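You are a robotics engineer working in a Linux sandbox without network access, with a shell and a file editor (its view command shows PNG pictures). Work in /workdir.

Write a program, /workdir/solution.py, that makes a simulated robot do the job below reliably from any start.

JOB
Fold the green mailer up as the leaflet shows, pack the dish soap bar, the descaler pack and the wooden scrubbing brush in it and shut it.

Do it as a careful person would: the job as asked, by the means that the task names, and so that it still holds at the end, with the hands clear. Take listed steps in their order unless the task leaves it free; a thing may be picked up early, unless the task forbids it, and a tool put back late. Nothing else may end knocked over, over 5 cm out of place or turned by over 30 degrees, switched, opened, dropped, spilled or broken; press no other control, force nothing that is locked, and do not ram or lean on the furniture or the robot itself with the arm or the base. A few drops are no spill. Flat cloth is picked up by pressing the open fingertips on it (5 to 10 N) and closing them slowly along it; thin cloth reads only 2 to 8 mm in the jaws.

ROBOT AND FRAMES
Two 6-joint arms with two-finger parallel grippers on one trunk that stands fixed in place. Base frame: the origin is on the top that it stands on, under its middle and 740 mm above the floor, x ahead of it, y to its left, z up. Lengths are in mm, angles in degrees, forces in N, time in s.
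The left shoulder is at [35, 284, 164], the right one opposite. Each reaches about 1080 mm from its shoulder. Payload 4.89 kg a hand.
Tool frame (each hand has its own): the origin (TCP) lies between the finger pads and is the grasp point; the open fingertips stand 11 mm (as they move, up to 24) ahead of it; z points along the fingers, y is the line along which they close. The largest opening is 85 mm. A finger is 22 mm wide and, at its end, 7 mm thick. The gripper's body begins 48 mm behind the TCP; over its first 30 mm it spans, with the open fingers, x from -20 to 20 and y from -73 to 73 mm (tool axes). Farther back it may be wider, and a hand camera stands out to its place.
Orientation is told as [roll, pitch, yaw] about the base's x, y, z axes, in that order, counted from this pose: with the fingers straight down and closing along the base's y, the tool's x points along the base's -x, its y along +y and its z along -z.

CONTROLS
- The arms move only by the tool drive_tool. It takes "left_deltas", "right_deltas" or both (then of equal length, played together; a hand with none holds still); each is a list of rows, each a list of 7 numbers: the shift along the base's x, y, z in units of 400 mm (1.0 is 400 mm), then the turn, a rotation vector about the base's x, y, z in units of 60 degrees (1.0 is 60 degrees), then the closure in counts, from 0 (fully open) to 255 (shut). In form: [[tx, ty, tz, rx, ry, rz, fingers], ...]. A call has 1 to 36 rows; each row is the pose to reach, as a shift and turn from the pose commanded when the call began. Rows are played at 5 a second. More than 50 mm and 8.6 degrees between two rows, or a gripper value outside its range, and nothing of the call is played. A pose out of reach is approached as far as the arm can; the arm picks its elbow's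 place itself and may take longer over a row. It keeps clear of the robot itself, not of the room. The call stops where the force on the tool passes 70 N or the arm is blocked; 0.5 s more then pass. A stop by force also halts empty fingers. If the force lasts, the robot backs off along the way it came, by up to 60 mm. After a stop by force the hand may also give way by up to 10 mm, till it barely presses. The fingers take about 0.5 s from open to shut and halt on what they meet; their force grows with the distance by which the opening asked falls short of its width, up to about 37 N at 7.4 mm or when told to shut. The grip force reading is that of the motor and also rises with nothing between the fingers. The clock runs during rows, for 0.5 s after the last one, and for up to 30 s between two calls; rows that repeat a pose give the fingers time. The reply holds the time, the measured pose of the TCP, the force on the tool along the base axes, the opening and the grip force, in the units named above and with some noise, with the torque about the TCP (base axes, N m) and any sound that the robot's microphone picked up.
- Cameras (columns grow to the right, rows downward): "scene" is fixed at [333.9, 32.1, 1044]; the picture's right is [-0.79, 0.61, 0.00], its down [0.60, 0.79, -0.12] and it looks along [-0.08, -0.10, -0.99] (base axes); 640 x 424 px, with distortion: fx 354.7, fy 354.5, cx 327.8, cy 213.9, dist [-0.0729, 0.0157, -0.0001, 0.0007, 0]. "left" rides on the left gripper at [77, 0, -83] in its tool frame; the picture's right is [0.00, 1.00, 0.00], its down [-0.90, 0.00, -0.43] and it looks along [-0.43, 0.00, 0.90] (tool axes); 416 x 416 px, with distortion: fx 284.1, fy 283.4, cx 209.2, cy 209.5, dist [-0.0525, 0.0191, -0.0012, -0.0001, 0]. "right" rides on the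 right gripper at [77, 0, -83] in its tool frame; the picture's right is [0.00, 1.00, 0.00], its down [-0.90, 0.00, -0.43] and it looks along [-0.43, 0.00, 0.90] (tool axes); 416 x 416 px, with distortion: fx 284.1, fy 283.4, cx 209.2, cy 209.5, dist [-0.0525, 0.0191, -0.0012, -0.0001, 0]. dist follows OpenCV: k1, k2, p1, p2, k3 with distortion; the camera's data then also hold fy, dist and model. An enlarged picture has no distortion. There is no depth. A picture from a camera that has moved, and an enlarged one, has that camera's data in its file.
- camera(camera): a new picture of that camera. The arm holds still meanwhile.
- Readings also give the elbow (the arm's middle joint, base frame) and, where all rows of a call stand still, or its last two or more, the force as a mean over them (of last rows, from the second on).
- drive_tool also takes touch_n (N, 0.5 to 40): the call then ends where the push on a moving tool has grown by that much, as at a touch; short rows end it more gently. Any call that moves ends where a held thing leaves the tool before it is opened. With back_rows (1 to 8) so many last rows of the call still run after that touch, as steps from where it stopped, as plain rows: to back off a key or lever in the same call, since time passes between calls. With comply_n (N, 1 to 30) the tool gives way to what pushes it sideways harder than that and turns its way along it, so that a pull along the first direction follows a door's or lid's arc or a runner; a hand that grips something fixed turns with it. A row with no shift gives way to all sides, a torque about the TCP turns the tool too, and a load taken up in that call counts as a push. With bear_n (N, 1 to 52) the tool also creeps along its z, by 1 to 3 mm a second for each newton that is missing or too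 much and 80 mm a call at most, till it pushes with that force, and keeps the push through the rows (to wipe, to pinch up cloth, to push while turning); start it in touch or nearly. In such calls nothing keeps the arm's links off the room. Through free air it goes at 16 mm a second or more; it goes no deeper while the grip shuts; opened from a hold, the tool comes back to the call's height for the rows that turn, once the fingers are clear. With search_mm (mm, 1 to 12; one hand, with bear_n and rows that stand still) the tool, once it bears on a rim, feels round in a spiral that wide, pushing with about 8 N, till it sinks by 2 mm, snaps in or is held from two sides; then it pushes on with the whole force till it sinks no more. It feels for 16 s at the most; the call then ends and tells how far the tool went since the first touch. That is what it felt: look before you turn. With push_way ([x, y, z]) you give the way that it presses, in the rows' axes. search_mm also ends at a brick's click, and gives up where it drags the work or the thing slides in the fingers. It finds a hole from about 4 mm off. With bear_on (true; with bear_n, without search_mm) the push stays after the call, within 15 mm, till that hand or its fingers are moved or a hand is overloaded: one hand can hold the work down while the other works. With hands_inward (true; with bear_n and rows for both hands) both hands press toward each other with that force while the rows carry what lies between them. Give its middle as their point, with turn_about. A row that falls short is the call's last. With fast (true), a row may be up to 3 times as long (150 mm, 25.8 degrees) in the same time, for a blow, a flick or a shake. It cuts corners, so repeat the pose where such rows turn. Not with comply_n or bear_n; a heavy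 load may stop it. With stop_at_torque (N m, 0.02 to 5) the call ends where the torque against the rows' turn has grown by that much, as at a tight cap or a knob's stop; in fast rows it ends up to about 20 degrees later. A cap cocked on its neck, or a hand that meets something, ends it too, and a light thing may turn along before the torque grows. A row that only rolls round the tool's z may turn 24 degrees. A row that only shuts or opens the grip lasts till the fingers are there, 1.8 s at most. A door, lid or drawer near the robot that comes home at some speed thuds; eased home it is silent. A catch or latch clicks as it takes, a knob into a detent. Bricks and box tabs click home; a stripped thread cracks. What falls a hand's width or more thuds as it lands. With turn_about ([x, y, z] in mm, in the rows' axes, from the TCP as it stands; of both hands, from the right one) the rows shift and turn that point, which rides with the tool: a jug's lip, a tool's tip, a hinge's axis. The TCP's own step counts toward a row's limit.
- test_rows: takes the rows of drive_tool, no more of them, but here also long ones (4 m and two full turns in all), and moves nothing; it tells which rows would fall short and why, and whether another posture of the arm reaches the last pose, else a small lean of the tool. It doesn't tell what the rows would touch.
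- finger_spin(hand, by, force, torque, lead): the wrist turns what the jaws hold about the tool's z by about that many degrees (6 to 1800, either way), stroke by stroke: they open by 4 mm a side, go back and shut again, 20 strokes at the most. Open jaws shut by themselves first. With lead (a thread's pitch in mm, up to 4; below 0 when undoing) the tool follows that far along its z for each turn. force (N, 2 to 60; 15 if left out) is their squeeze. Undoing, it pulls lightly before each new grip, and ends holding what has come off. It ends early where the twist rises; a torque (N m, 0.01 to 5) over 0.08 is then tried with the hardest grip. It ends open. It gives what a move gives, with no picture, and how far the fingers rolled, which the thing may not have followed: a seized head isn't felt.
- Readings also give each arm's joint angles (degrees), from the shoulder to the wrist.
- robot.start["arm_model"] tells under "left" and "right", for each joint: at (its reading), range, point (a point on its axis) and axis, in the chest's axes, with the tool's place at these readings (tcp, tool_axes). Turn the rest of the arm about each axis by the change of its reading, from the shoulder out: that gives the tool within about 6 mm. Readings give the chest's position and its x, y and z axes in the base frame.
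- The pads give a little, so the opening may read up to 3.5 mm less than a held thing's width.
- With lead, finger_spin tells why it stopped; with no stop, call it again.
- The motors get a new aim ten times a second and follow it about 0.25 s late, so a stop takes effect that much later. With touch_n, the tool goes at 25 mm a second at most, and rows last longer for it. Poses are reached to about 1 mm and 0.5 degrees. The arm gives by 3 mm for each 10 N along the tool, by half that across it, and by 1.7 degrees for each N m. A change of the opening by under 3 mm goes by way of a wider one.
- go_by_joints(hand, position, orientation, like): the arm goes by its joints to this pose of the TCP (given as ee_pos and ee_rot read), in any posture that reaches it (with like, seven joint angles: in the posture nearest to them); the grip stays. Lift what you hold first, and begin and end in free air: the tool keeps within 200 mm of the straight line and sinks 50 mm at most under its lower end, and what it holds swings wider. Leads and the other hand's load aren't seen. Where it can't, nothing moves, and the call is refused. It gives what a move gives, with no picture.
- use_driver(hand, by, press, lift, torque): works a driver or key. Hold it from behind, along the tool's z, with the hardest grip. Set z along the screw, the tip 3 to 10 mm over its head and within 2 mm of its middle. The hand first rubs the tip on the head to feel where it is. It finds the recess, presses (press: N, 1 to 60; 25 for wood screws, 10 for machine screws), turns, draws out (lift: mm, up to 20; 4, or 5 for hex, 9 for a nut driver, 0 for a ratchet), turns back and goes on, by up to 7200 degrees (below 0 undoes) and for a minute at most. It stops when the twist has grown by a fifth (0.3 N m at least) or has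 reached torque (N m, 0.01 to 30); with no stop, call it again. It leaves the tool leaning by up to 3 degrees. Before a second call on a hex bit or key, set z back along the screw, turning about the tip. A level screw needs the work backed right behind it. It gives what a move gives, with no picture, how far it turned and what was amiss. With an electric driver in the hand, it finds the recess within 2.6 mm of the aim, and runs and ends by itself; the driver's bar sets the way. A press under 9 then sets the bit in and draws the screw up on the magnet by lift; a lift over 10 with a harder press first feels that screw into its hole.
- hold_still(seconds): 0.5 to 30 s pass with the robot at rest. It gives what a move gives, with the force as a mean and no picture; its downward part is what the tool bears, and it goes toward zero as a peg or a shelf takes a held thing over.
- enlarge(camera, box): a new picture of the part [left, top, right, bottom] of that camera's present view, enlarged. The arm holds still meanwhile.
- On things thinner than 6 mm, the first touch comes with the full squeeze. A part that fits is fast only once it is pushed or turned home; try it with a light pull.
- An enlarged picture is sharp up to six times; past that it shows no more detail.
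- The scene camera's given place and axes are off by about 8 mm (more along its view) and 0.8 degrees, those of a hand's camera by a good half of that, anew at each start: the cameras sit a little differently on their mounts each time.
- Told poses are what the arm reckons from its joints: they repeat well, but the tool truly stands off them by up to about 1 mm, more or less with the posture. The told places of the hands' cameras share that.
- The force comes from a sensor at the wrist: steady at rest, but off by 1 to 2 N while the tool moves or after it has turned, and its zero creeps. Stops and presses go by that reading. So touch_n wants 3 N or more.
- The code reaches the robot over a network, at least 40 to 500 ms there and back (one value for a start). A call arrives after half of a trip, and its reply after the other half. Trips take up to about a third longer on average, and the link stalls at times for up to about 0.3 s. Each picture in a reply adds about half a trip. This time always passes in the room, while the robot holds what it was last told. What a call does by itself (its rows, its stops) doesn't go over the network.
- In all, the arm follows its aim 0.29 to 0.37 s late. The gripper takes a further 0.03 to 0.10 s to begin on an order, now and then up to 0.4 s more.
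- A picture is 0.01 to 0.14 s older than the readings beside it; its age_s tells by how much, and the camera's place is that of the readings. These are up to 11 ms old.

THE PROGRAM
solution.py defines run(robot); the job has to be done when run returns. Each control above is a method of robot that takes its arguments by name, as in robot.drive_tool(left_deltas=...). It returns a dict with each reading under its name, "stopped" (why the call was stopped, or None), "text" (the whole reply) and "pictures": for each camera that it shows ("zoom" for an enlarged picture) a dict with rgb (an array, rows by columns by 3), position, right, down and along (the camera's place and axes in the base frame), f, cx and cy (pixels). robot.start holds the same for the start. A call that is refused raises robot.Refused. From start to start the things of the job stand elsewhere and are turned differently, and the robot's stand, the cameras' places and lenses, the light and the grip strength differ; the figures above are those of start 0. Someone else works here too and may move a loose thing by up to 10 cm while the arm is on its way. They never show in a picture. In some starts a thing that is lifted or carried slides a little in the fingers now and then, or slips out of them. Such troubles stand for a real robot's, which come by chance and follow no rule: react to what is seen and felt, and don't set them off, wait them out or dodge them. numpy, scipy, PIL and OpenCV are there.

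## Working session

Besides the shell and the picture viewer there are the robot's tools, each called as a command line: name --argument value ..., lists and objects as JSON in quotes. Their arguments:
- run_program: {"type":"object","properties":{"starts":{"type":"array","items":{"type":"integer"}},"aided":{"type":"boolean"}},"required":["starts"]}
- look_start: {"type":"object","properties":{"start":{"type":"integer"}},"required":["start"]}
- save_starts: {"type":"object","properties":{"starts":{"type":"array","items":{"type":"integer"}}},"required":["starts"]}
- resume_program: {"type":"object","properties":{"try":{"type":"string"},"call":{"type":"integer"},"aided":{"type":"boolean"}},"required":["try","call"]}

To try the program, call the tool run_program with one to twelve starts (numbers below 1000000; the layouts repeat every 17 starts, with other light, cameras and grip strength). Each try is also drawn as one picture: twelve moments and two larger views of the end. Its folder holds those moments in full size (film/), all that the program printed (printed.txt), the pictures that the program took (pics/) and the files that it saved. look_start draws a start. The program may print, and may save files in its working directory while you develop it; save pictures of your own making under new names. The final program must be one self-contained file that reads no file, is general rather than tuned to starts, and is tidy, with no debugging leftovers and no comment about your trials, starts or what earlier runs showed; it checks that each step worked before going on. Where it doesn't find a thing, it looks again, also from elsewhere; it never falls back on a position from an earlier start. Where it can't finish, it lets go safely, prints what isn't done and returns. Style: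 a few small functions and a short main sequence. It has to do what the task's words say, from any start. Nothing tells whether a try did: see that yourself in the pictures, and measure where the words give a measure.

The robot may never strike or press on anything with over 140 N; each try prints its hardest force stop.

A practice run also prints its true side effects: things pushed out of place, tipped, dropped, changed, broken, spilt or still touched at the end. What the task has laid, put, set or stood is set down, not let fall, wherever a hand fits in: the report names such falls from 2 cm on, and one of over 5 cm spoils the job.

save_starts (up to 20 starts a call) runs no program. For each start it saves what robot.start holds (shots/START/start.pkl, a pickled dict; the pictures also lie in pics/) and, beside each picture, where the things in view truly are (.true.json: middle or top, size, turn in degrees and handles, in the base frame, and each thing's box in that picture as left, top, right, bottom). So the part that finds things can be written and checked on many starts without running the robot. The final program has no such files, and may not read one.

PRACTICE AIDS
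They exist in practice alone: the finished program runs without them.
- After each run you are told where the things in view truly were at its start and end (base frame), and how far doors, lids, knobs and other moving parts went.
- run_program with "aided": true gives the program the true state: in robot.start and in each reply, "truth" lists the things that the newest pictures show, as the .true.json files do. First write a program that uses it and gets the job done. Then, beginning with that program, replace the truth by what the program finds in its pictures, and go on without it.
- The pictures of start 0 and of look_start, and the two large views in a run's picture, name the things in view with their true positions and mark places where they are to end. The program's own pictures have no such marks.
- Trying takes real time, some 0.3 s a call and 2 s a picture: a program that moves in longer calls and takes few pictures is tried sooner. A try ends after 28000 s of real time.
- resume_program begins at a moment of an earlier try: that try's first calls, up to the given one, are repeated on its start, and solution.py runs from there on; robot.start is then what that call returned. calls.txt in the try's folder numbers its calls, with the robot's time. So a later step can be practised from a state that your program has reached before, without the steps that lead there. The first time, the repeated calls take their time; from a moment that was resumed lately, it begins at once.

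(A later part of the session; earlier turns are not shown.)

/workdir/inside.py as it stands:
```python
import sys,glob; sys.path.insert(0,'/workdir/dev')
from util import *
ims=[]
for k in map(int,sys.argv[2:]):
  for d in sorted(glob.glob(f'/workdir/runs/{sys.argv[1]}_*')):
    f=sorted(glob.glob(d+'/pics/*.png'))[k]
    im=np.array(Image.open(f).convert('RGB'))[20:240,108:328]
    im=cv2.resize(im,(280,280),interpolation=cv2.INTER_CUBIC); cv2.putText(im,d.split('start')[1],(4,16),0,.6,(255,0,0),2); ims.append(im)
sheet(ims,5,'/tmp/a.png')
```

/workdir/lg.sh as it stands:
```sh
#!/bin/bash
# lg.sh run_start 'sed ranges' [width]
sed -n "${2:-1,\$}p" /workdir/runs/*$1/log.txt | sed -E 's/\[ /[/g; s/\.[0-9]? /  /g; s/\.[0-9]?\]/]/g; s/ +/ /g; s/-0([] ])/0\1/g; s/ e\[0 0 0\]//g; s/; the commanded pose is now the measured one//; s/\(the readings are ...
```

run_program --starts '[136187,144741,153294,161847,170399,178952,187506,196048,204597,213161]'

```text
start 136187: the program ran to its end; ended at 818 s after 273 calls; force stops 1, the hardest at 70 N; side effects: none; picture: runs/053_start136187/film.png
truly, at the start (base frame, mm): green mailer middle [261.0, -187.0, 2.0], turned 123.0 degrees; dish soap bar middle [245.0, 117.0, 18.0], turned -16.0 degrees; green mailer inside top [257.0, -189.0, 3.0], turned 123.0 degrees; descaler pack middle [293.0, 253.0, 18.0], turned -21.0 degrees; wooden scrubbing brush middle [269.0, 185.0, 19.0], turned -22.0 degrees; green mailer left front ear middle [402.0, -239.0, 2.0], turned to -0.0 degrees (shut 90.0, open 0.0); green mailer front wall middle [336.0, -137.0, 2.0], turned to 0.0 degrees (shut 90.0, open 0.0); bread board middle [269.0, 185.0, 5.0], turned -19.0 degrees; green mailer left outer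 wall middle [332.0, -295.0, 2.0], turned to -0.0 degrees (shut 90.0, open 0.0); green mailer left wall top middle [351.0, -324.0, 2.0], turned to 0.0 degrees (shut 90.0, open 0.0); green mailer left inner wall middle [370.0, -353.0, 2.0], turned to 0.0 degrees (shut 90.0, open 0.0); green mailer right front ear middle [268.0, -36.0, 2.0], turned to -0.0 degrees (shut 90.0, open 0.0)
truly, at the end (base frame, mm): bread board middle [269.0, 185.0, 5.0], turned -19.0 degrees; green mailer left wall top middle [230.0, -189.0, 65.0], turned to 89.2 degrees (shut 90.0, open 0.0); green mailer left outer wall middle [230.0, -193.0, 33.0], turned to 89.6 degrees (shut 90.0, open 0.0); green mailer left lid wing middle [230.0, -182.0, 39.0], turned to 89.0 degrees (shut 90.0, open 0.0); green mailer left inner wall middle [230.0, -186.0, 34.0], turned to 90.2 degrees (shut 90.0, open 0.0); green mailer right wall top middle [235.0, 1.0, 65.0], turned to 89.1 degrees (shut 90.0, open 0.0); green mailer front wall middle [292.0, -96.0, 33.0], turned to 89.1 degrees (shut 90.0, open 0.0); green mailer tuck flap middle [289.0, -96.0, 32.0], turned to 88.5 degrees (shut 90.0, open 0.0); green mailer right outer wall middle [236.0, 4.0, 33.0], turned to 89.6 degrees (shut 90.0, open 0.0); green mailer lid middle [232.0, -94.0, 62.0], turned to 91.1 degrees (shut 90.0, open 0.0); green mailer right lid wing middle [235.0, -7.0, 39.0], turned to 89.1 degrees (shut 90.0, open 0.0); green mailer right inner wall middle [235.0, -3.0, 34.0], turned to 90.2 degrees (shut 90.0, open 0.0); green mailer back wall middle [174.0, -93.0, 33.0], turned to 91.2 degrees (shut 90.0, open 0.0)
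truly, parts that move: green mailer left front ear turns from 90 (shut) to 0 (open) degrees: -0 at the start, -23.3 to 161.4 on the way, 89.5 at the end; green mailer front wall turns from 90 (shut) to 0 (open) degrees: 0 at the start, 0 to 144.8 on the way, 89.1 at the end; green mailer left outer wall turns from 90 (shut) to 0 (open) degrees: -0 at the start, -0 to 91 on the way, 89.6 at the end; green mailer left wall top turns from 90 (shut) to 0 (open) degrees: 0 at the start, -0.1 to 92.6 on the way, 89.2 at the end; green mailer left inner wall turns from 90 (shut) to 0 (open) degrees: 0 at the start, -0.1 to 109 on the way, 90.2 at the end; green mailer right front ear turns from 90 (shut) to 0 (open) degrees: -0 at the start, -23.3 to 160.6 on the way, 89.5 at the end; green mailer left back ear turns from 90 (shut) to 0 (open) degrees: 0 at the start, -1.1 to 160.8 on the way, 89.5 at the end; green mailer back wall turns from 90 (shut) to 0 (open) degrees: -0 at the start, -0.1 to 138.8 on the way, 91.2 at the end
Trying again: a hand was held up on its way.
The mailer is folded, packed and shut.

start 144741: the program ran to its end; ended at 814 s after 263 calls; force stops 0; side effects: none; picture: runs/053_start144741/film.png
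truly, at the start (base frame, mm): green mailer middle [292.0, -204.0, 2.0], turned 115.0 degrees; dish soap bar middle [118.0, 185.0, 18.0], turned -49.0 degrees; green mailer inside top [288.0, -206.0, 3.0], turned 115.0 degrees; descaler pack middle [231.0, 274.0, 18.0], turned -54.0 degrees; wooden scrubbing brush middle [174.0, 230.0, 19.0], turned -55.0 degrees; green mailer left front ear middle [423.0, -278.0, 2.0], turned to -0.0 degrees (shut 90.0, open 0.0); green mailer front wall middle [374.0, -167.0, 2.0], turned to 0.0 degrees (shut 90.0, open 0.0); green mailer left outer wall middle [346.0, -323.0, 2.0], turned to -0.0 degrees (shut 90.0, open 0.0); green mailer left wall top middle [360.0, -354.0, 2.0], turned to 0.0 degrees (shut 90.0, open 0.0); green mailer left inner wall middle [375.0, -386.0, 2.0], turned to 0.0 degrees (shut 90.0, open 0.0); green mailer right front ear middle [323.0, -57.0, 2.0], turned to -0.0 degrees (shut 90.0, open 0.0)
truly, at the end (base frame, mm): green mailer left wall top middle [229.0, -191.0, 64.0], turned to 93.1 degrees (shut 90.0, open 0.0); green mailer left outer wall middle [229.0, -194.0, 33.0], turned to 89.6 degrees (shut 90.0, open 0.0); green mailer left lid wing middle [229.0, -183.0, 39.0], turned to 89.0 degrees (shut 90.0, open 0.0); green mailer left inner wall middle [229.0, -187.0, 33.0], turned to 86.2 degrees (shut 90.0, open 0.0); green mailer right wall top middle [234.0, 0.0, 64.0], turned to 92.5 degrees (shut 90.0, open 0.0); green mailer front wall middle [291.0, -97.0, 33.0], turned to 89.1 degrees (shut 90.0, open 0.0); green mailer tuck flap middle [288.0, -97.0, 32.0], turned to 88.8 degrees (shut 90.0, open 0.0); green mailer lid middle [232.0, -95.0, 62.0], turned to 90.8 degrees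 (shut 90.0, open 0.0); green mailer right outer wall middle [234.0, 3.0, 33.0], turned to 89.6 degrees (shut 90.0, open 0.0); green mailer right lid wing middle [234.0, -8.0, 39.0], turned to 89.0 degrees (shut 90.0, open 0.0); green mailer right inner wall middle [234.0, -4.0, 33.0], turned to 86.8 degrees (shut 90.0, open 0.0); bread board middle [174.0, 230.0, 5.0], turned -52.0 degrees; green mailer back wall middle [174.0, -94.0, 33.0], turned to 91.2 degrees (shut 90.0, open 0.0)
truly, parts that move: green mailer left front ear turns from 90 (shut) to 0 (open) degrees: -0 at the start, -20 to 163.6 on the way, 89.5 at the end; green mailer front wall turns from 90 (shut) to 0 (open) degrees: 0 at the start, 0 to 143.6 on the way, 89.1 at the end; green mailer left outer wall turns from 90 (shut) to 0 (open) degrees: -0 at the start, -0 to 90.5 on the way, 89.6 at the end; green mailer left wall top turns from 90 (shut) to 0 (open) degrees: 0 at the start, 0 to 98.9 on the way, 93.1 at the end; green mailer left inner wall turns from 90 (shut) to 0 (open) degrees: 0 at the start, 0 to 108.1 on the way, 86.2 at the end; green mailer right front ear turns from 90 (shut) to 0 (open) degrees: -0 at the start, -20 to 160.3 on the way, 89.5 at the end; green mailer left back ear turns from 90 (shut) to 0 (open) degrees: 0 at the start, -1 to 159.4 on the way, 89.5 at the end; green mailer back wall turns from 90 (shut) to 0 (open) degrees: -0 at the start, -0.1 to 139.8 on the way, 91.2 at the end
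The mailer is folded, packed and shut.

start 153294: the program ran to its end; ended at 714 s after 258 calls; force stops 0; side effects: none; picture: runs/053_start153294/film.png
truly, at the start (base frame, mm): green mailer middle [240.0, -248.0, 2.0], turned 99.0 degrees; dish soap bar middle [277.0, 278.0, 18.0], turned 177.0 degrees; green mailer inside top [236.0, -249.0, 3.0], turned 99.0 degrees; descaler pack middle [263.0, 135.0, 18.0], turned 172.0 degrees; wooden scrubbing brush middle [270.0, 206.0, 19.0], turned 171.0 degrees; green mailer left front ear middle [348.0, -353.0, 2.0], turned to -0.0 degrees (shut 90.0, open 0.0); green mailer front wall middle [329.0, -234.0, 2.0], turned to 0.0 degrees (shut 90.0, open 0.0); bread board middle [270.0, 206.0, 5.0], turned 174.0 degrees; green mailer left outer wall middle [261.0, -376.0, 2.0], turned to -0.0 degrees (shut 90.0, open 0.0); green mailer right front ear middle [309.0, -114.0, 2.0], turned to -0.0 degrees (shut 90.0, open 0.0); green mailer left wall top middle [266.0, -411.0, 2.0], turned to 0.0 degrees (shut 90.0, open 0.0)
truly, at the end (base frame, mm): green mailer middle [230.0, -96.0, 2.0], turned 89.0 degrees; bread board middle [270.0, 207.0, 5.0], turned 174.0 degrees; green mailer left wall top middle [228.0, -191.0, 64.0], turned to 92.5 degrees (shut 90.0, open 0.0); green mailer left outer wall middle [228.0, -194.0, 33.0], turned to 89.6 degrees (shut 90.0, open 0.0); green mailer left lid wing middle [228.0, -183.0, 39.0], turned to 89.0 degrees (shut 90.0, open 0.0); green mailer left inner wall middle [228.0, -187.0, 33.0], turned to 86.9 degrees (shut 90.0, open 0.0); green mailer right wall top middle [232.0, 0.0, 64.0], turned to 92.2 degrees (shut 90.0, open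 0.0); green mailer front wall middle [289.0, -97.0, 33.0], turned to 89.0 degrees (shut 90.0, open 0.0); green mailer tuck flap middle [286.0, -97.0, 32.0], turned to 88.5 degrees (shut 90.0, open 0.0); green mailer lid middle [230.0, -96.0, 62.0], turned to 91.1 degrees (shut 90.0, open 0.0); green mailer right outer wall middle [232.0, 3.0, 33.0], turned to 89.6 degrees (shut 90.0, open 0.0); green mailer right lid wing middle [231.0, -8.0, 39.0], turned to 89.0 degrees (shut 90.0, open 0.0); green mailer right inner wall middle [232.0, -4.0, 33.0], turned to 87.1 degrees (shut 90.0, open 0.0); green mailer back wall middle [172.0, -95.0, 33.0], turned to 91.2 degrees (shut 90.0, open 0.0)
truly, parts that move: green mailer left front ear turns from 90 (shut) to 0 (open) degrees: -0 at the start, -20.5 to 162.6 on the way, 89.5 at the end; green mailer front wall turns from 90 (shut) to 0 (open) degrees: 0 at the start, 0 to 143.8 on the way, 89 at the end; green mailer left outer wall turns from 90 (shut) to 0 (open) degrees: -0 at the start, -0 to 90.5 on the way, 89.6 at the end; green mailer right front ear turns from 90 (shut) to 0 (open) degrees: -0 at the start, -20.5 to 159.6 on the way, 89.5 at the end; green mailer left wall top turns from 90 (shut) to 0 (open) degrees: 0 at the start, 0 to 98.1 on the way, 92.5 at the end; green mailer left inner wall turns from 90 (shut) to 0 (open) degrees: 0 at the start, 0 to 104.5 on the way, 86.9 at the end; green mailer back wall turns from 90 (shut) to 0 (open) degrees: -0 at the start, -0.1 to 138.9 on the way, 91.2 at the end; green mailer lid turns from 90 (shut) to 0 (open) degrees: -0 at the start, -8.7 to 91.1 on the way, 91.1 at the end
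The mailer is folded, packed and shut.

start 161847: the program ran to its end; ended at 700 s after 262 calls; force stops 0; side effects: none; picture: runs/053_start161847/film.png
truly, at the start (base frame, mm): green mailer middle [278.0, -245.0, 2.0], turned 114.0 degrees; dish soap bar middle [312.0, 215.0, 18.0], turned 50.0 degrees; green mailer inside top [275.0, -246.0, 3.0], turned 114.0 degrees; descaler pack middle [207.0, 314.0, 18.0], turned 45.0 degrees; wooden scrubbing brush middle [260.0, 264.0, 19.0], turned 44.0 degrees; green mailer left front ear middle [409.0, -319.0, 2.0], turned to -0.0 degrees (shut 90.0, open 0.0); green mailer front wall middle [361.0, -208.0, 2.0], turned to 0.0 degrees (shut 90.0, open 0.0); green mailer left outer wall middle [331.0, -364.0, 2.0], turned to -0.0 degrees (shut 90.0, open 0.0); green mailer right front ear middle [310.0, -98.0, 2.0], turned to -0.0 degrees (shut 90.0, open 0.0); green mailer left wall top middle [345.0, -395.0, 2.0], turned to 0.0 degrees (shut 90.0, open 0.0); green mailer left inner wall middle [359.0, -427.0, 2.0], turned to 0.0 degrees (shut 90.0, open 0.0); green mailer right outer wall middle [225.0, -126.0, 2.0], turned to -0.0 degrees (shut 90.0, open 0.0); green mailer left back ear middle [246.0, -392.0, 2.0], turned to 0.0 degrees (shut 90.0, open 0.0); green mailer back wall middle [195.0, -282.0, 2.0], turned to -0.0 degrees (shut 90.0, open 0.0); green mailer right wall top middle [211.0, -94.0, 2.0], turned to 0.0 degrees (shut 90.0, open 0.0); green mailer right inner wall middle [197.0, -63.0, 2.0], turned to 0.0 degrees (shut 90.0, open 0.0)
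truly, at the end (base frame, mm): green mailer left wall top middle [228.0, -191.0, 65.0], turned to 89.6 degrees (shut 90.0, open 0.0); bread board middle [260.0, 264.0, 5.0], turned 47.0 degrees; green mailer left outer wall middle [228.0, -194.0, 33.0], turned to 89.6 degrees (shut 90.0, open 0.0); green mailer left lid wing middle [228.0, -183.0, 39.0], turned to 89.1 degrees (shut 90.0, open 0.0); green mailer left inner wall middle [229.0, -187.0, 34.0], turned to 89.7 degrees (shut 90.0, open 0.0); green mailer right wall top middle [233.0, 0.0, 64.0], turned to 91.7 degrees (shut 90.0, open 0.0); green mailer front wall middle [290.0, -97.0, 33.0], turned to 89.1 degrees (shut 90.0, open 0.0); green mailer tuck flap middle [287.0, -97.0, 32.0], turned to 88.5 degrees (shut 90.0, open 0.0); green mailer lid middle [231.0, -96.0, 62.0], turned to 91.1 degrees (shut 90.0, open 0.0); green mailer right outer wall middle [233.0, 3.0, 33.0], turned to 89.6 degrees (shut 90.0, open 0.0); green mailer right lid wing middle [232.0, -8.0, 39.0], turned to 89.0 degrees (shut 90.0, open 0.0); green mailer right inner wall middle [233.0, -4.0, 33.0], turned to 87.6 degrees (shut 90.0, open 0.0); green mailer back wall middle [172.0, -94.0, 33.0], turned to 91.2 degrees (shut 90.0, open 0.0)
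truly, parts that move: green mailer left front ear turns from 90 (shut) to 0 (open) degrees: -0 at the start, -18.2 to 163.7 on the way, 89.5 at the end; green mailer front wall turns from 90 (shut) to 0 (open) degrees: 0 at the start, 0 to 143 on the way, 89.1 at the end; green mailer left outer wall turns from 90 (shut) to 0 (open) degrees: -0 at the start, -0 to 90.5 on the way, 89.6 at the end; green mailer right front ear turns from 90 (shut) to 0 (open) degrees: -0 at the start, -18.2 to 161.4 on the way, 89.5 at the end; green mailer left wall top turns from 90 (shut) to 0 (open) degrees: 0 at the start, 0 to 96.2 on the way, 89.6 at the end; green mailer left inner wall turns from 90 (shut) to 0 (open) degrees: 0 at the start, 0 to 109.5 on the way, 89.7 at the end; green mailer right outer wall turns from 90 (shut) to 0 (open) degrees: -0 at the start, -0.2 to 90.5 on the way, 89.6 at the end; green mailer left back ear turns from 90 (shut) to 0 (open) degrees: 0 at the start, -1.1 to 158.2 on the way, 89.5 at the end
The mailer is folded, packed and shut.

start 170399: the program ran to its end; ended at 726 s after 262 calls; force stops 0; side effects: none; picture: runs/053_start170399/film.png
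truly, at the start (base frame, mm): green mailer middle [274.0, -239.0, 2.0], turned 70.0 degrees; dish soap bar middle [283.0, 239.0, 18.0], turned 142.0 degrees; green mailer inside top [270.0, -237.0, 3.0], turned 70.0 degrees; descaler pack middle [188.0, 130.0, 18.0], turned 137.0 degrees; wooden scrubbing brush middle [235.0, 185.0, 19.0], turned 136.0 degrees; green mailer front wall middle [358.0, -270.0, 2.0], turned to 0.0 degrees (shut 90.0, open 0.0); green mailer right front ear middle [400.0, -156.0, 2.0], turned to -0.0 degrees (shut 90.0, open 0.0); green mailer left front ear middle [315.0, -383.0, 2.0], turned to -0.0 degrees (shut 90.0, open 0.0); green mailer right inner wall middle [343.0, -52.0, 2.0], turned to 0.0 degrees (shut 90.0, open 0.0)
truly, at the end (base frame, mm): green mailer left wall top middle [229.0, -189.0, 64.0], turned to 93.2 degrees (shut 90.0, open 0.0); bread board middle [235.0, 185.0, 5.0], turned 139.0 degrees; green mailer left outer wall middle [229.0, -193.0, 33.0], turned to 89.6 degrees (shut 90.0, open 0.0); green mailer left lid wing middle [229.0, -182.0, 39.0], turned to 89.0 degrees (shut 90.0, open 0.0); green mailer left inner wall middle [229.0, -186.0, 33.0], turned to 86.1 degrees (shut 90.0, open 0.0); green mailer right wall top middle [235.0, 1.0, 64.0], turned to 92.3 degrees (shut 90.0, open 0.0); green mailer front wall middle [292.0, -96.0, 33.0], turned to 88.7 degrees (shut 90.0, open 0.0); green mailer tuck flap middle [288.0, -96.0, 32.0], turned to 88.5 degrees (shut 90.0, open 0.0); green mailer right outer wall middle [235.0, 4.0, 33.0], turned to 89.6 degrees (shut 90.0, open 0.0); green mailer lid middle [232.0, -94.0, 62.0], turned to 91.1 degrees (shut 90.0, open 0.0); green mailer right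 lid wing middle [234.0, -7.0, 39.0], turned to 89.0 degrees (shut 90.0, open 0.0); green mailer right inner wall middle [235.0, -3.0, 33.0], turned to 87.0 degrees (shut 90.0, open 0.0); green mailer back wall middle [174.0, -93.0, 33.0], turned to 91.2 degrees (shut 90.0, open 0.0)
truly, parts that move: green mailer front wall turns from 90 (shut) to 0 (open) degrees: 0 at the start, 0 to 142.7 on the way, 88.7 at the end; green mailer right front ear turns from 90 (shut) to 0 (open) degrees: -0 at the start, -17.5 to 160.9 on the way, 89.5 at the end; green mailer left front ear turns from 90 (shut) to 0 (open) degrees: -0 at the start, -17.5 to 162.9 on the way, 89.5 at the end; green mailer right inner wall turns from 90 (shut) to 0 (open) degrees: 0 at the start, 0 to 107.9 on the way, 87 at the end; green mailer left outer wall turns from 90 (shut) to 0 (open) degrees: -0 at the start, -0 to 90.4 on the way, 89.6 at the end; green mailer left wall top turns from 90 (shut) to 0 (open) degrees: 0 at the start, 0 to 96.7 on the way, 93.2 at the end; green mailer back wall turns from 90 (shut) to 0 (open) degrees: -0 at the start, -0.1 to 139.4 on the way, 91.2 at the end; green mailer right outer wall turns from 90 (shut) to 0 (open) degrees: -0 at the start, -0.2 to 90.5 on the way, 89.6 at the end
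The mailer is folded, packed and shut.

start 178952: the program ran to its end; ended at 727 s after 261 calls; force stops 0; side effects: none; picture: runs/053_start178952/film.png
truly, at the start (base frame, mm): green mailer middle [276.0, -243.0, 2.0], turned 88.0 degrees; dish soap bar middle [136.0, 128.0, 18.0], turned -13.0 degrees; green mailer inside top [272.0, -243.0, 3.0], turned 88.0 degrees; descaler pack middle [175.0, 267.0, 18.0], turned -18.0 degrees; wooden scrubbing brush middle [156.0, 198.0, 19.0], turned -19.0 degrees; green mailer left front ear middle [360.0, -368.0, 2.0], turned to -0.0 degrees (shut 90.0, open 0.0); green mailer front wall middle [367.0, -247.0, 2.0], turned to 0.0 degrees (shut 90.0, open 0.0); green mailer right front ear middle [371.0, -126.0, 2.0], turned to -0.0 degrees (shut 90.0, open 0.0); green mailer left outer wall middle [271.0, -373.0, 2.0], turned to -0.0 degrees (shut 90.0, open 0.0); green mailer left wall top middle [269.0, -408.0, 2.0], turned to 0.0 degrees (shut 90.0, open 0.0); green mailer left inner wall middle [268.0, -442.0, 2.0], turned to 0.0 degrees (shut 90.0, open 0.0); green mailer right outer wall middle [282.0, -113.0, 2.0], turned to -0.0 degrees (shut 90.0, open 0.0)
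truly, at the end (base frame, mm): green mailer left wall top middle [226.0, -190.0, 64.0], turned to 92.9 degrees (shut 90.0, open 0.0); green mailer left outer wall middle [226.0, -194.0, 33.0], turned to 89.6 degrees (shut 90.0, open 0.0); green mailer left lid wing middle [226.0, -183.0, 39.0], turned to 89.0 degrees (shut 90.0, open 0.0); green mailer left inner wall middle [227.0, -187.0, 33.0], turned to 86.4 degrees (shut 90.0, open 0.0); green mailer right wall top middle [232.0, 0.0, 64.0], turned to 92.4 degrees (shut 90.0, open 0.0); green mailer front wall middle [289.0, -97.0, 33.0], turned to 88.9 degrees (shut 90.0, open 0.0); green mailer tuck flap middle [286.0, -97.0, 32.0], turned to 88.6 degrees (shut 90.0, open 0.0); green mailer lid middle [229.0, -95.0, 62.0], turned to 91.0 degrees (shut 90.0, open 0.0); green mailer right outer wall middle [232.0, 3.0, 33.0], turned to 89.6 degrees (shut 90.0, open 0.0); green mailer right lid wing middle [231.0, -8.0, 39.0], turned to 89.0 degrees (shut 90.0, open 0.0); green mailer right inner wall middle [232.0, -4.0, 33.0], turned to 86.9 degrees (shut 90.0, open 0.0); bread board middle [156.0, 198.0, 5.0], turned -16.0 degrees; green mailer back wall middle [171.0, -94.0, 33.0], turned to 91.2 degrees (shut 90.0, open 0.0)
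truly, parts that move: green mailer left front ear turns from 90 (shut) to 0 (open) degrees: -0 at the start, -18.5 to 162.4 on the way, 89.5 at the end; green mailer front wall turns from 90 (shut) to 0 (open) degrees: 0 at the start, 0 to 143.1 on the way, 88.9 at the end; green mailer right front ear turns from 90 (shut) to 0 (open) degrees: -0 at the start, -18.5 to 161 on the way, 89.5 at the end; green mailer left outer wall turns from 90 (shut) to 0 (open) degrees: -0 at the start, -0 to 90.4 on the way, 89.6 at the end; green mailer left wall top turns from 90 (shut) to 0 (open) degrees: 0 at the start, 0 to 98.7 on the way, 92.9 at the end; green mailer left inner wall turns from 90 (shut) to 0 (open) degrees: 0 at the start, 0 to 108 on the way, 86.4 at the end; green mailer right outer wall turns from 90 (shut) to 0 (open) degrees: -0 at the start, -0.2 to 90.5 on the way, 89.6 at the end; green mailer back wall turns from 90 (shut) to 0 (open) degrees: -0 at the start, -0.1 to 138.9 on the way, 91.2 at the end
The mailer is folded, packed and shut.

start 187506: the program ran to its end; ended at 810 s after 262 calls; force stops 0; side effects: none; picture: runs/053_start187506/film.png
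truly, at the start (base frame, mm): green mailer middle [231.0, -191.0, 2.0], turned 62.0 degrees; dish soap bar middle [154.0, 226.0, 18.0], turned -62.0 degrees; green mailer inside top [228.0, -189.0, 3.0], turned 62.0 degrees; descaler pack middle [284.0, 288.0, 18.0], turned -67.0 degrees; wooden scrubbing brush middle [219.0, 257.0, 19.0], turned -68.0 degrees; green mailer right front ear middle [367.0, -125.0, 2.0], turned to -0.0 degrees (shut 90.0, open 0.0); green mailer front wall middle [311.0, -233.0, 2.0], turned to 0.0 degrees (shut 90.0, open 0.0); green mailer right wall top middle [308.0, -45.0, 2.0], turned to 0.0 degrees (shut 90.0, open 0.0); green mailer right inner wall middle [324.0, -15.0, 2.0], turned to 0.0 degrees (shut 90.0, open 0.0); green mailer right outer wall middle [292.0, -76.0, 2.0], turned to -0.0 degrees (shut 90.0, open 0.0); green mailer left front ear middle [253.0, -340.0, 2.0], turned to -0.0 degrees (shut 90.0, open 0.0); bread board middle [219.0, 257.0, 5.0], turned -65.0 degrees; green mailer right back ear middle [209.0, -42.0, 2.0], turned to 0.0 degrees (shut 90.0, open 0.0)
truly, at the end (base frame, mm): green mailer left wall top middle [228.0, -189.0, 64.0], turned to 93.3 degrees (shut 90.0, open 0.0); green mailer left outer wall middle [228.0, -192.0, 33.0], turned to 89.6 degrees (shut 90.0, open 0.0); green mailer left lid wing middle [228.0, -181.0, 39.0], turned to 89.0 degrees (shut 90.0, open 0.0); green mailer left inner wall middle [228.0, -185.0, 33.0], turned to 86.1 degrees (shut 90.0, open 0.0); bread board middle [219.0, 257.0, 5.0], turned -65.0 degrees; green mailer right wall top middle [235.0, 1.0, 64.0], turned to 92.6 degrees (shut 90.0, open 0.0); green mailer front wall middle [291.0,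 -96.0, 33.0], turned to 89.1 degrees (shut 90.0, open 0.0); green mailer tuck flap middle [288.0, -96.0, 32.0], turned to 88.5 degrees (shut 90.0, open 0.0); green mailer right outer wall middle [235.0, 5.0, 33.0], turned to 89.6 degrees (shut 90.0, open 0.0); green mailer lid middle [231.0, -94.0, 62.0], turned to 91.1 degrees (shut 90.0, open 0.0); green mailer right lid wing middle [234.0, -6.0, 39.0], turned to 89.0 degrees (shut 90.0, open 0.0); green mailer right inner wall middle [234.0, -2.0, 33.0], turned to 86.8 degrees (shut 90.0, open 0.0); green mailer back wall middle [173.0, -92.0, 33.0], turned to 91.2 degrees (shut 90.0, open 0.0)
truly, parts that move: green mailer right front ear turns from 90 (shut) to 0 (open) degrees: -0 at the start, -19.6 to 161.5 on the way, 89.5 at the end; green mailer front wall turns from 90 (shut) to 0 (open) degrees: 0 at the start, 0 to 143.5 on the way, 89.1 at the end; green mailer right wall top turns from 90 (shut) to 0 (open) degrees: 0 at the start, 0 to 95.9 on the way, 92.6 at the end; green mailer right inner wall turns from 90 (shut) to 0 (open) degrees: 0 at the start, 0 to 108.1 on the way, 86.8 at the end; green mailer right outer wall turns from 90 (shut) to 0 (open) degrees: -0 at the start, -0.2 to 90.5 on the way, 89.6 at the end; green mailer left front ear turns from 90 (shut) to 0 (open) degrees: -0 at the start, -19.6 to 161.8 on the way, 89.5 at the end; green mailer right back ear turns from 90 (shut) to 0 (open) degrees: 0 at the start, -7 to 159.2 on the way, 89.5 at the end; green mailer back wall turns from 90 (shut) to 0 (open) degrees: -0 at the start, -0.1 to 139.4 on the way, 91.2 at the end
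The mailer is folded, packed and shut.

start 196048: the program ran to its end; ended at 771 s after 268 calls; force stops 0; side effects: none; picture: runs/053_start196048/film.png
truly, at the start (base frame, mm): green mailer middle [96.0, -198.0, 2.0], turned 57.0 degrees; dish soap bar middle [207.0, 332.0, 18.0], turned -165.0 degrees; green mailer inside top [92.0, -195.0, 3.0], turned 57.0 degrees; descaler pack middle [237.0, 191.0, 18.0], turned -170.0 degrees; wooden scrubbing brush middle [222.0, 262.0, 19.0], turned -171.0 degrees; bread board middle [222.0, 262.0, 5.0], turned -168.0 degrees; green mailer right front ear middle [236.0, -145.0, 2.0], turned to -0.0 degrees (shut 90.0, open 0.0)
truly, at the end (base frame, mm): green mailer left wall top middle [230.0, -190.0, 64.0], turned to 93.8 degrees (shut 90.0, open 0.0); green mailer left lid wing middle [230.0, -182.0, 39.0], turned to 88.3 degrees (shut 90.0, open 0.0); green mailer left outer wall middle [230.0, -193.0, 33.0], turned to 89.6 degrees (shut 90.0, open 0.0); green mailer left inner wall middle [230.0, -186.0, 33.0], turned to 86.3 degrees (shut 90.0, open 0.0); bread board middle [222.0, 262.0, 5.0], turned -168.0 degrees; green mailer right wall top middle [235.0, 0.0, 64.0], turned to 92.7 degrees (shut 90.0, open 0.0); green mailer front wall middle [292.0, -96.0, 33.0], turned to 89.1 degrees (shut 90.0, open 0.0); green mailer tuck flap middle [289.0, -96.0, 33.0], turned to 89.1 degrees (shut 90.0, open 0.0); green mailer lid middle [232.0, -95.0, 63.0], turned to 90.5 degrees (shut 90.0, open 0.0); green mailer right outer wall middle [235.0, 4.0, 33.0], turned to 89.6 degrees (shut 90.0, open 0.0); green mailer right lid wing middle [234.0, -7.0, 39.0], turned to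 89.0 degrees (shut 90.0, open 0.0); green mailer right inner wall middle [234.0, -3.0, 33.0], turned to 86.6 degrees (shut 90.0, open 0.0); green mailer back wall middle [174.0, -93.0, 33.0], turned to 91.2 degrees (shut 90.0, open 0.0)
truly, parts that move: green mailer right front ear turns from 90 (shut) to 0 (open) degrees: -0 at the start, -17.7 to 161.1 on the way, 89.5 at the end; green mailer right outer wall turns from 90 (shut) to 0 (open) degrees: -0 at the start, -0.2 to 90.5 on the way, 89.6 at the end; green mailer right back ear turns from 90 (shut) to 0 (open) degrees: 0 at the start, -6.8 to 159.1 on the way, 89.5 at the end; green mailer right wall top turns from 90 (shut) to 0 (open) degrees: 0 at the start, 0 to 97.5 on the way, 92.7 at the end; green mailer right inner wall turns from 90 (shut) to 0 (open) degrees: 0 at the start, 0 to 107.8 on the way, 86.6 at the end; green mailer back wall turns from 90 (shut) to 0 (open) degrees: -0 at the start, -0.1 to 139.3 on the way, 91.2 at the end; green mailer front wall turns from 90 (shut) to 0 (open) degrees: 0 at the start, 0 to 142.8 on the way, 89.1 at the end; green mailer lid turns from 90 (shut) to 0 (open) degrees: -0 at the start, -8.6 to 90.5 on the way, 90.5 at the end
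The mailer is folded, packed and shut.

start 204597: the program ran to its end; ended at 761 s after 261 calls; force stops 0; side effects: none; picture: runs/053_start204597/film.png
truly, at the start (base frame, mm): green mailer middle [18.0, 212.0, 2.0], turned -70.0 degrees; dish soap bar middle [136.0, -255.0, 18.0], turned -64.0 degrees; green mailer inside top [22.0, 213.0, 3.0], turned -70.0 degrees; wooden scrubbing brush middle [202.0, -227.0, 19.0], turned -70.0 degrees; mailer leaflet middle [511.0, 52.0, 133.0], turned -107.0 degrees; green mailer tuck flap middle [267.0, 302.0, 2.0], turned to -0.0 degrees (shut 90.0, open 0.0); green mailer lid middle [187.0, 273.0, 2.0], turned to -0.0 degrees (shut 90.0, open 0.0)
truly, at the end (base frame, mm): green mailer right wall top middle [229.0, 190.0, 64.0], turned to 92.4 degrees (shut 90.0, open 0.0); mailer leaflet middle [511.0, 52.0, 133.0], turned -107.0 degrees; green mailer right outer wall middle [229.0, 194.0, 33.0], turned to 89.6 degrees (shut 90.0, open 0.0); green mailer left wall top middle [233.0, 0.0, 64.0], turned to 92.8 degrees (shut 90.0, open 0.0); bread board middle [202.0, -227.0, 5.0], turned -67.0 degrees; green mailer front wall middle [291.0, 96.0, 33.0], turned to 88.4 degrees (shut 90.0, open 0.0); green mailer lid middle [231.0, 95.0, 62.0], turned to 90.9 degrees (shut 90.0, open 0.0); green mailer left outer wall middle [233.0, -3.0, 33.0], turned to 89.6 degrees (shut 90.0, open 0.0); green mailer back wall middle [173.0, 94.0, 33.0], turned to 91.2 degrees (shut 90.0, open 0.0)
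truly, parts that move: green mailer tuck flap turns from 90 (shut) to 0 (open) degrees: -0 at the start, -28.6 to 112.1 on the way, 88.7 at the end; green mailer lid turns from 90 (shut) to 0 (open) degrees: -0 at the start, -7.8 to 90.9 on the way, 90.9 at the end; green mailer back wall turns from 90 (shut) to 0 (open) degrees: -0 at the start, -0.1 to 139.2 on the way, 91.2 at the end; green mailer right outer wall turns from 90 (shut) to 0 (open) degrees: -0 at the start, -0 to 90.5 on the way, 89.6 at the end; green mailer left back ear turns from 90 (shut) to 0 (open) degrees: 0 at the start, -6.8 to 160.6 on the way, 89.5 at the end; green mailer left lid wing turns from 90 (shut) to 0 (open) degrees: 0 at the start, 0 to 97.1 on the way, 89 at the end; green mailer right inner wall turns from 90 (shut) to 0 (open) degrees: 0 at the start, 0 to 107.6 on the way, 86.9 at the end; green mailer front wall turns from 90 (shut) to 0 (open) degrees: 0 at the start, 0 to 143.2 on the way, 88.4 at the end
The mailer is folded, packed and shut.

start 213161: the program ran to its end; ended at 759 s after 262 calls; force stops 0; side effects: none; picture: runs/053_start213161/film.png
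truly, at the start (base frame, mm): green mailer middle [146.0, 243.0, 2.0], turned -110.0 degrees; dish soap bar middle [98.0, -180.0, 18.0], turned -133.0 degrees; green mailer inside top [150.0, 242.0, 3.0], turned -110.0 degrees; descaler pack middle [197.0, -285.0, 18.0], turned -138.0 degrees; wooden scrubbing brush middle [148.0, -233.0, 19.0], turned -139.0 degrees; mailer leaflet middle [551.0, -4.0, 133.0], turned -87.0 degrees; green mailer tuck flap middle [395.0, 153.0, 2.0], turned to -0.0 degrees (shut 90.0, open 0.0); green mailer left lid wing middle [353.0, 285.0, 2.0], turned to 0.0 degrees (shut 90.0, open 0.0); green mailer lid middle [315.0, 182.0, 2.0], turned to -0.0 degrees (shut 90.0, open 0.0); green mailer left back ear middle [272.0, 327.0, 2.0], turned to 0.0 degrees (shut 90.0, open 0.0)
truly, at the end (base frame, mm): mailer leaflet middle [554.0, -5.0, 133.0], turned -88.0 degrees; green mailer right wall top middle [229.0, 190.0, 64.0], turned to 93.0 degrees (shut 90.0, open 0.0); green mailer right inner wall middle [229.0, 187.0, 33.0], turned to 86.3 degrees (shut 90.0, open 0.0); green mailer left wall top middle [233.0, 0.0, 64.0], turned to 92.6 degrees (shut 90.0, open 0.0); green mailer front wall middle [291.0, 97.0, 33.0], turned to 88.5 degrees (shut 90.0, open 0.0); green mailer lid middle [231.0, 95.0, 62.0], turned to 90.9 degrees (shut 90.0, open 0.0); green mailer left outer wall middle [233.0, -3.0, 33.0], turned to 89.6 degrees (shut 90.0, open 0.0); green mailer left lid wing middle [233.0, 8.0, 39.0], turned to 89.0 degrees (shut 90.0, open 0.0); bread board middle [148.0, -233.0, 5.0], turned -136.0 degrees; green mailer back wall middle [173.0, 94.0, 33.0], turned to 91.2 degrees (shut 90.0, open 0.0)
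truly, parts that move: green mailer tuck flap turns from 90 (shut) to 0 (open) degrees: -0 at the start, -28.7 to 114.3 on the way, 88.7 at the end; green mailer left lid wing turns from 90 (shut) to 0 (open) degrees: 0 at the start, 0 to 94.8 on the way, 89 at the end; green mailer lid turns from 90 (shut) to 0 (open) degrees: -0 at the start, -7.6 to 90.9 on the way, 90.9 at the end; green mailer left back ear turns from 90 (shut) to 0 (open) degrees: 0 at the start, -6.7 to 160 on the way, 89.5 at the end; green mailer back wall turns from 90 (shut) to 0 (open) degrees: -0 at the start, -0.1 to 139 on the way, 91.2 at the end; green mailer left wall top turns from 90 (shut) to 0 (open) degrees: 0 at the start, 0 to 96.3 on the way, 92.6 at the end; green mailer left inner wall turns from 90 (shut) to 0 (open) degrees: 0 at the start, 0 to 109.9 on the way, 86.8 at the end; green mailer left outer wall turns from 90 (shut) to 0 (open) degrees: -0 at the start, -0.2 to 90.5 on the way, 89.6 at the end
The mailer is folded, packed and shut.
```

```bash
cd /workdir; python inside.py 053 -2 -1; for s in 136187 153294; do grep camera runs/053_start$s/calls.txt | awk '{printf "%s@%d ",$1,$2}'; echo; done;  sed -n 7,34p runs/053_start136187/calls.txt | awk '{printf "%s@%s:%s ",$1,$2,substr($4,1,3)}'; ./lg.sh 044_start40001 '1,$' 300 | grep -B4 -i 'stopped.*force' | cut -c1-300
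```

```text
1@0 3@7 5@12 7@17 15@48 17@55 19@60 21@64 34@104 59@199 69@236 74@253 84@298 89@314 124@400 158@482 169@516 181@559 183@563 185@567 198@610 200@615 202@619 216@672 218@677 220@681 232@718 270@808 
1@0 3@6 5@11 7@15 19@49 44@141 54@177 59@193 69@236 74@252 109@330 143@406 154@440 166@481 168@485 170@488 183@529 185@533 187@537 200@577 202@582 204@585 216@621 255@705 
7@17.0:cam 8@24.8:dri 9@26.5:dri 10@28.3:dri 11@30.6:dri 12@32.8:dri 13@43.5:dri 14@48.2:dri 15@48.5:cam 16@55.0:dri 17@55.4:cam 18@60.4:dri 19@60.7:cam 20@64.6:dri 21@64.9:cam 22@72.7:dri 23@74.4:dri 24@76.1:dri 25@77.2:dri 26@80.3:dri 27@82.2:dri 28@84.3:dri 29@87.8:dri 30@95.5:dri 31@98.5:dri 32@100.0:dri 33@104.2:dri 34@104.5:cam  SEE mailer 0,116 [258,3 -186,6] 213,9 err [-1,3 -1,2] 0,9 [0,48, 4,03, 1,75, -0,02, -0,06, 0,11]
== 1 bring it within reach @7
#8 fly<hold_down L e[0 0 0 ] g0 F[0 0 0] R g50 F[6 -2 -4] |
#9 hold_down<stand_up L e[0 0 14] g0 F[9 -4 33] R e[0 0 1] g50 F[6 -2 0] |
#10 stand_up<bring L F[1 1 1] R e[0 -5 1] g50 F[6 -2 -4 ] | mailer[258,-190,2],124,0 ['stopped in row 4 (left hand): the force on the tool passed its limit at 70 N ']
--
#178 fly<view L g85 F[-1 -1 0] R g50 F[0 0 0] |
#179 view<seen left |
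 SEE bar 0,256 [243,2 117,2] 164,2 err [0,5 -2,7] 0,2 
#180 fly<pick L g70 F[0 0 0] R F[0 0 0] |
#181 lower<pick L e[0 0 10] g70 F[-1 0 2] R F[0 0 0] | ["stopped in row 10 (left hand): the force on the tool changed by as much as was asked; the commanded pose now lies on the row's line, as far along as the tool got"]
#182 pick<pack L g70 F[0 0 0] R F[0 0 0] |
#183 pick<pack L g46 F[0 0 -1] R F[0 0 0] | bar[245,117,20],-16,0
#184 fly<put L g46 F[-6 -4 -4] R F[0 0 0] | bar[276,78,64],178,1
#185 put<pack L g46 F[-6 -4 -4] R F[0 0 0] | bar[21,7,89],178,1
#186 lower<put L e[0 0 5] g46 F[0 0 0] R F[0 0 0] | bar[21,7,13],178,1 ["stopped in row 21 (left hand): the force on the tool changed by as much as was asked; the commanded pose now lies on the row's line, as far along as the tool got"]
--
#195 fly<view L g82 F[6 4 5] R g50 F[0 0 0 ] |
#196 view<seen left |
 SEE pack 0,280 [290,7 252,8] 159,1 err [1, -2,1] 0,1 
#197 fly<pick L e[0 0 0 ] g65 F[13 9 9] R F[0 0 0] |
#198 lower<pick L e[0 0 10] g66 F[0 0 1] R F[0 0 0] | ["stopped in row 9 (left hand): the force on the tool changed by as much as was asked; the commanded pose now lies on the row's line, as far along as the tool got"]
--
#200 pick<pack L g42 F[0 0 -1] R F[0 0 0] | pack[293,252,20],-21,0
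#201 fly<put L g42 F[-10 -6 -7] R F[0 0 -1] | pack[283,139,61],115,16
#202 fly<put L e[0 0 0 ] g42 F[-13 -9 -10] R F[0 0 0] | pack[281,77,60],-1,2
#203 put<pack L g42 F[-13 -9 -10] R F[0 0 0] | pack[-19,1,85],-2,2
#204 lower<put L e[0 0 9] g42 F[0 0 0] R F[0 0 0] | pack[-20,1,13],-2,2 ["stopped in row 21 (left hand): the force on the tool changed by as much as was asked; the commanded pose now lies on the row's line, as far along as the tool got"]
--
#213 fly<view L g83 F[5 4 4] R g50 F[0 0 0] |
#214 view<seen left |
 SEE brush 0,095 [267,3 185, ] 158,2 err [0,6 -1,6] 0,2 
#215 fly<pick L g60 F[5 4 4 ] R F[0 0 0 ] |
#216 lower<pick L e[0 0 11] g60 F[0 0 0] R F[0 0 0] | ["stopped in row 9 (left hand): the force on the tool changed by as much as was asked; the commanded pose now lies on the row's line, as far along as the tool got"]
#217 pick<pack L g60 F[0 0 -1] R F[0 0 0] |
#218 pick<pack L g35 F[0 0 -1 ] R F[0 0 -1] |
#219 fly<put L g35 F[-5 -3 -4] R F[0 0 0] | brush[276,76,63],179,0
#220 put<pack L g35 F[-5 -4 -3] R F[0 0 0] | brush[-2,6,87],178,0
#221 lower<put L e[0 0 7] g35 F[0 0 1] R F[0 0 0] | brush[-2,7,13],178,0 ["stopped in row 21 (left hand): the force on the tool changed by as much as was asked; the commanded pose now lies on the row's line, as far along as the tool got"]
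```

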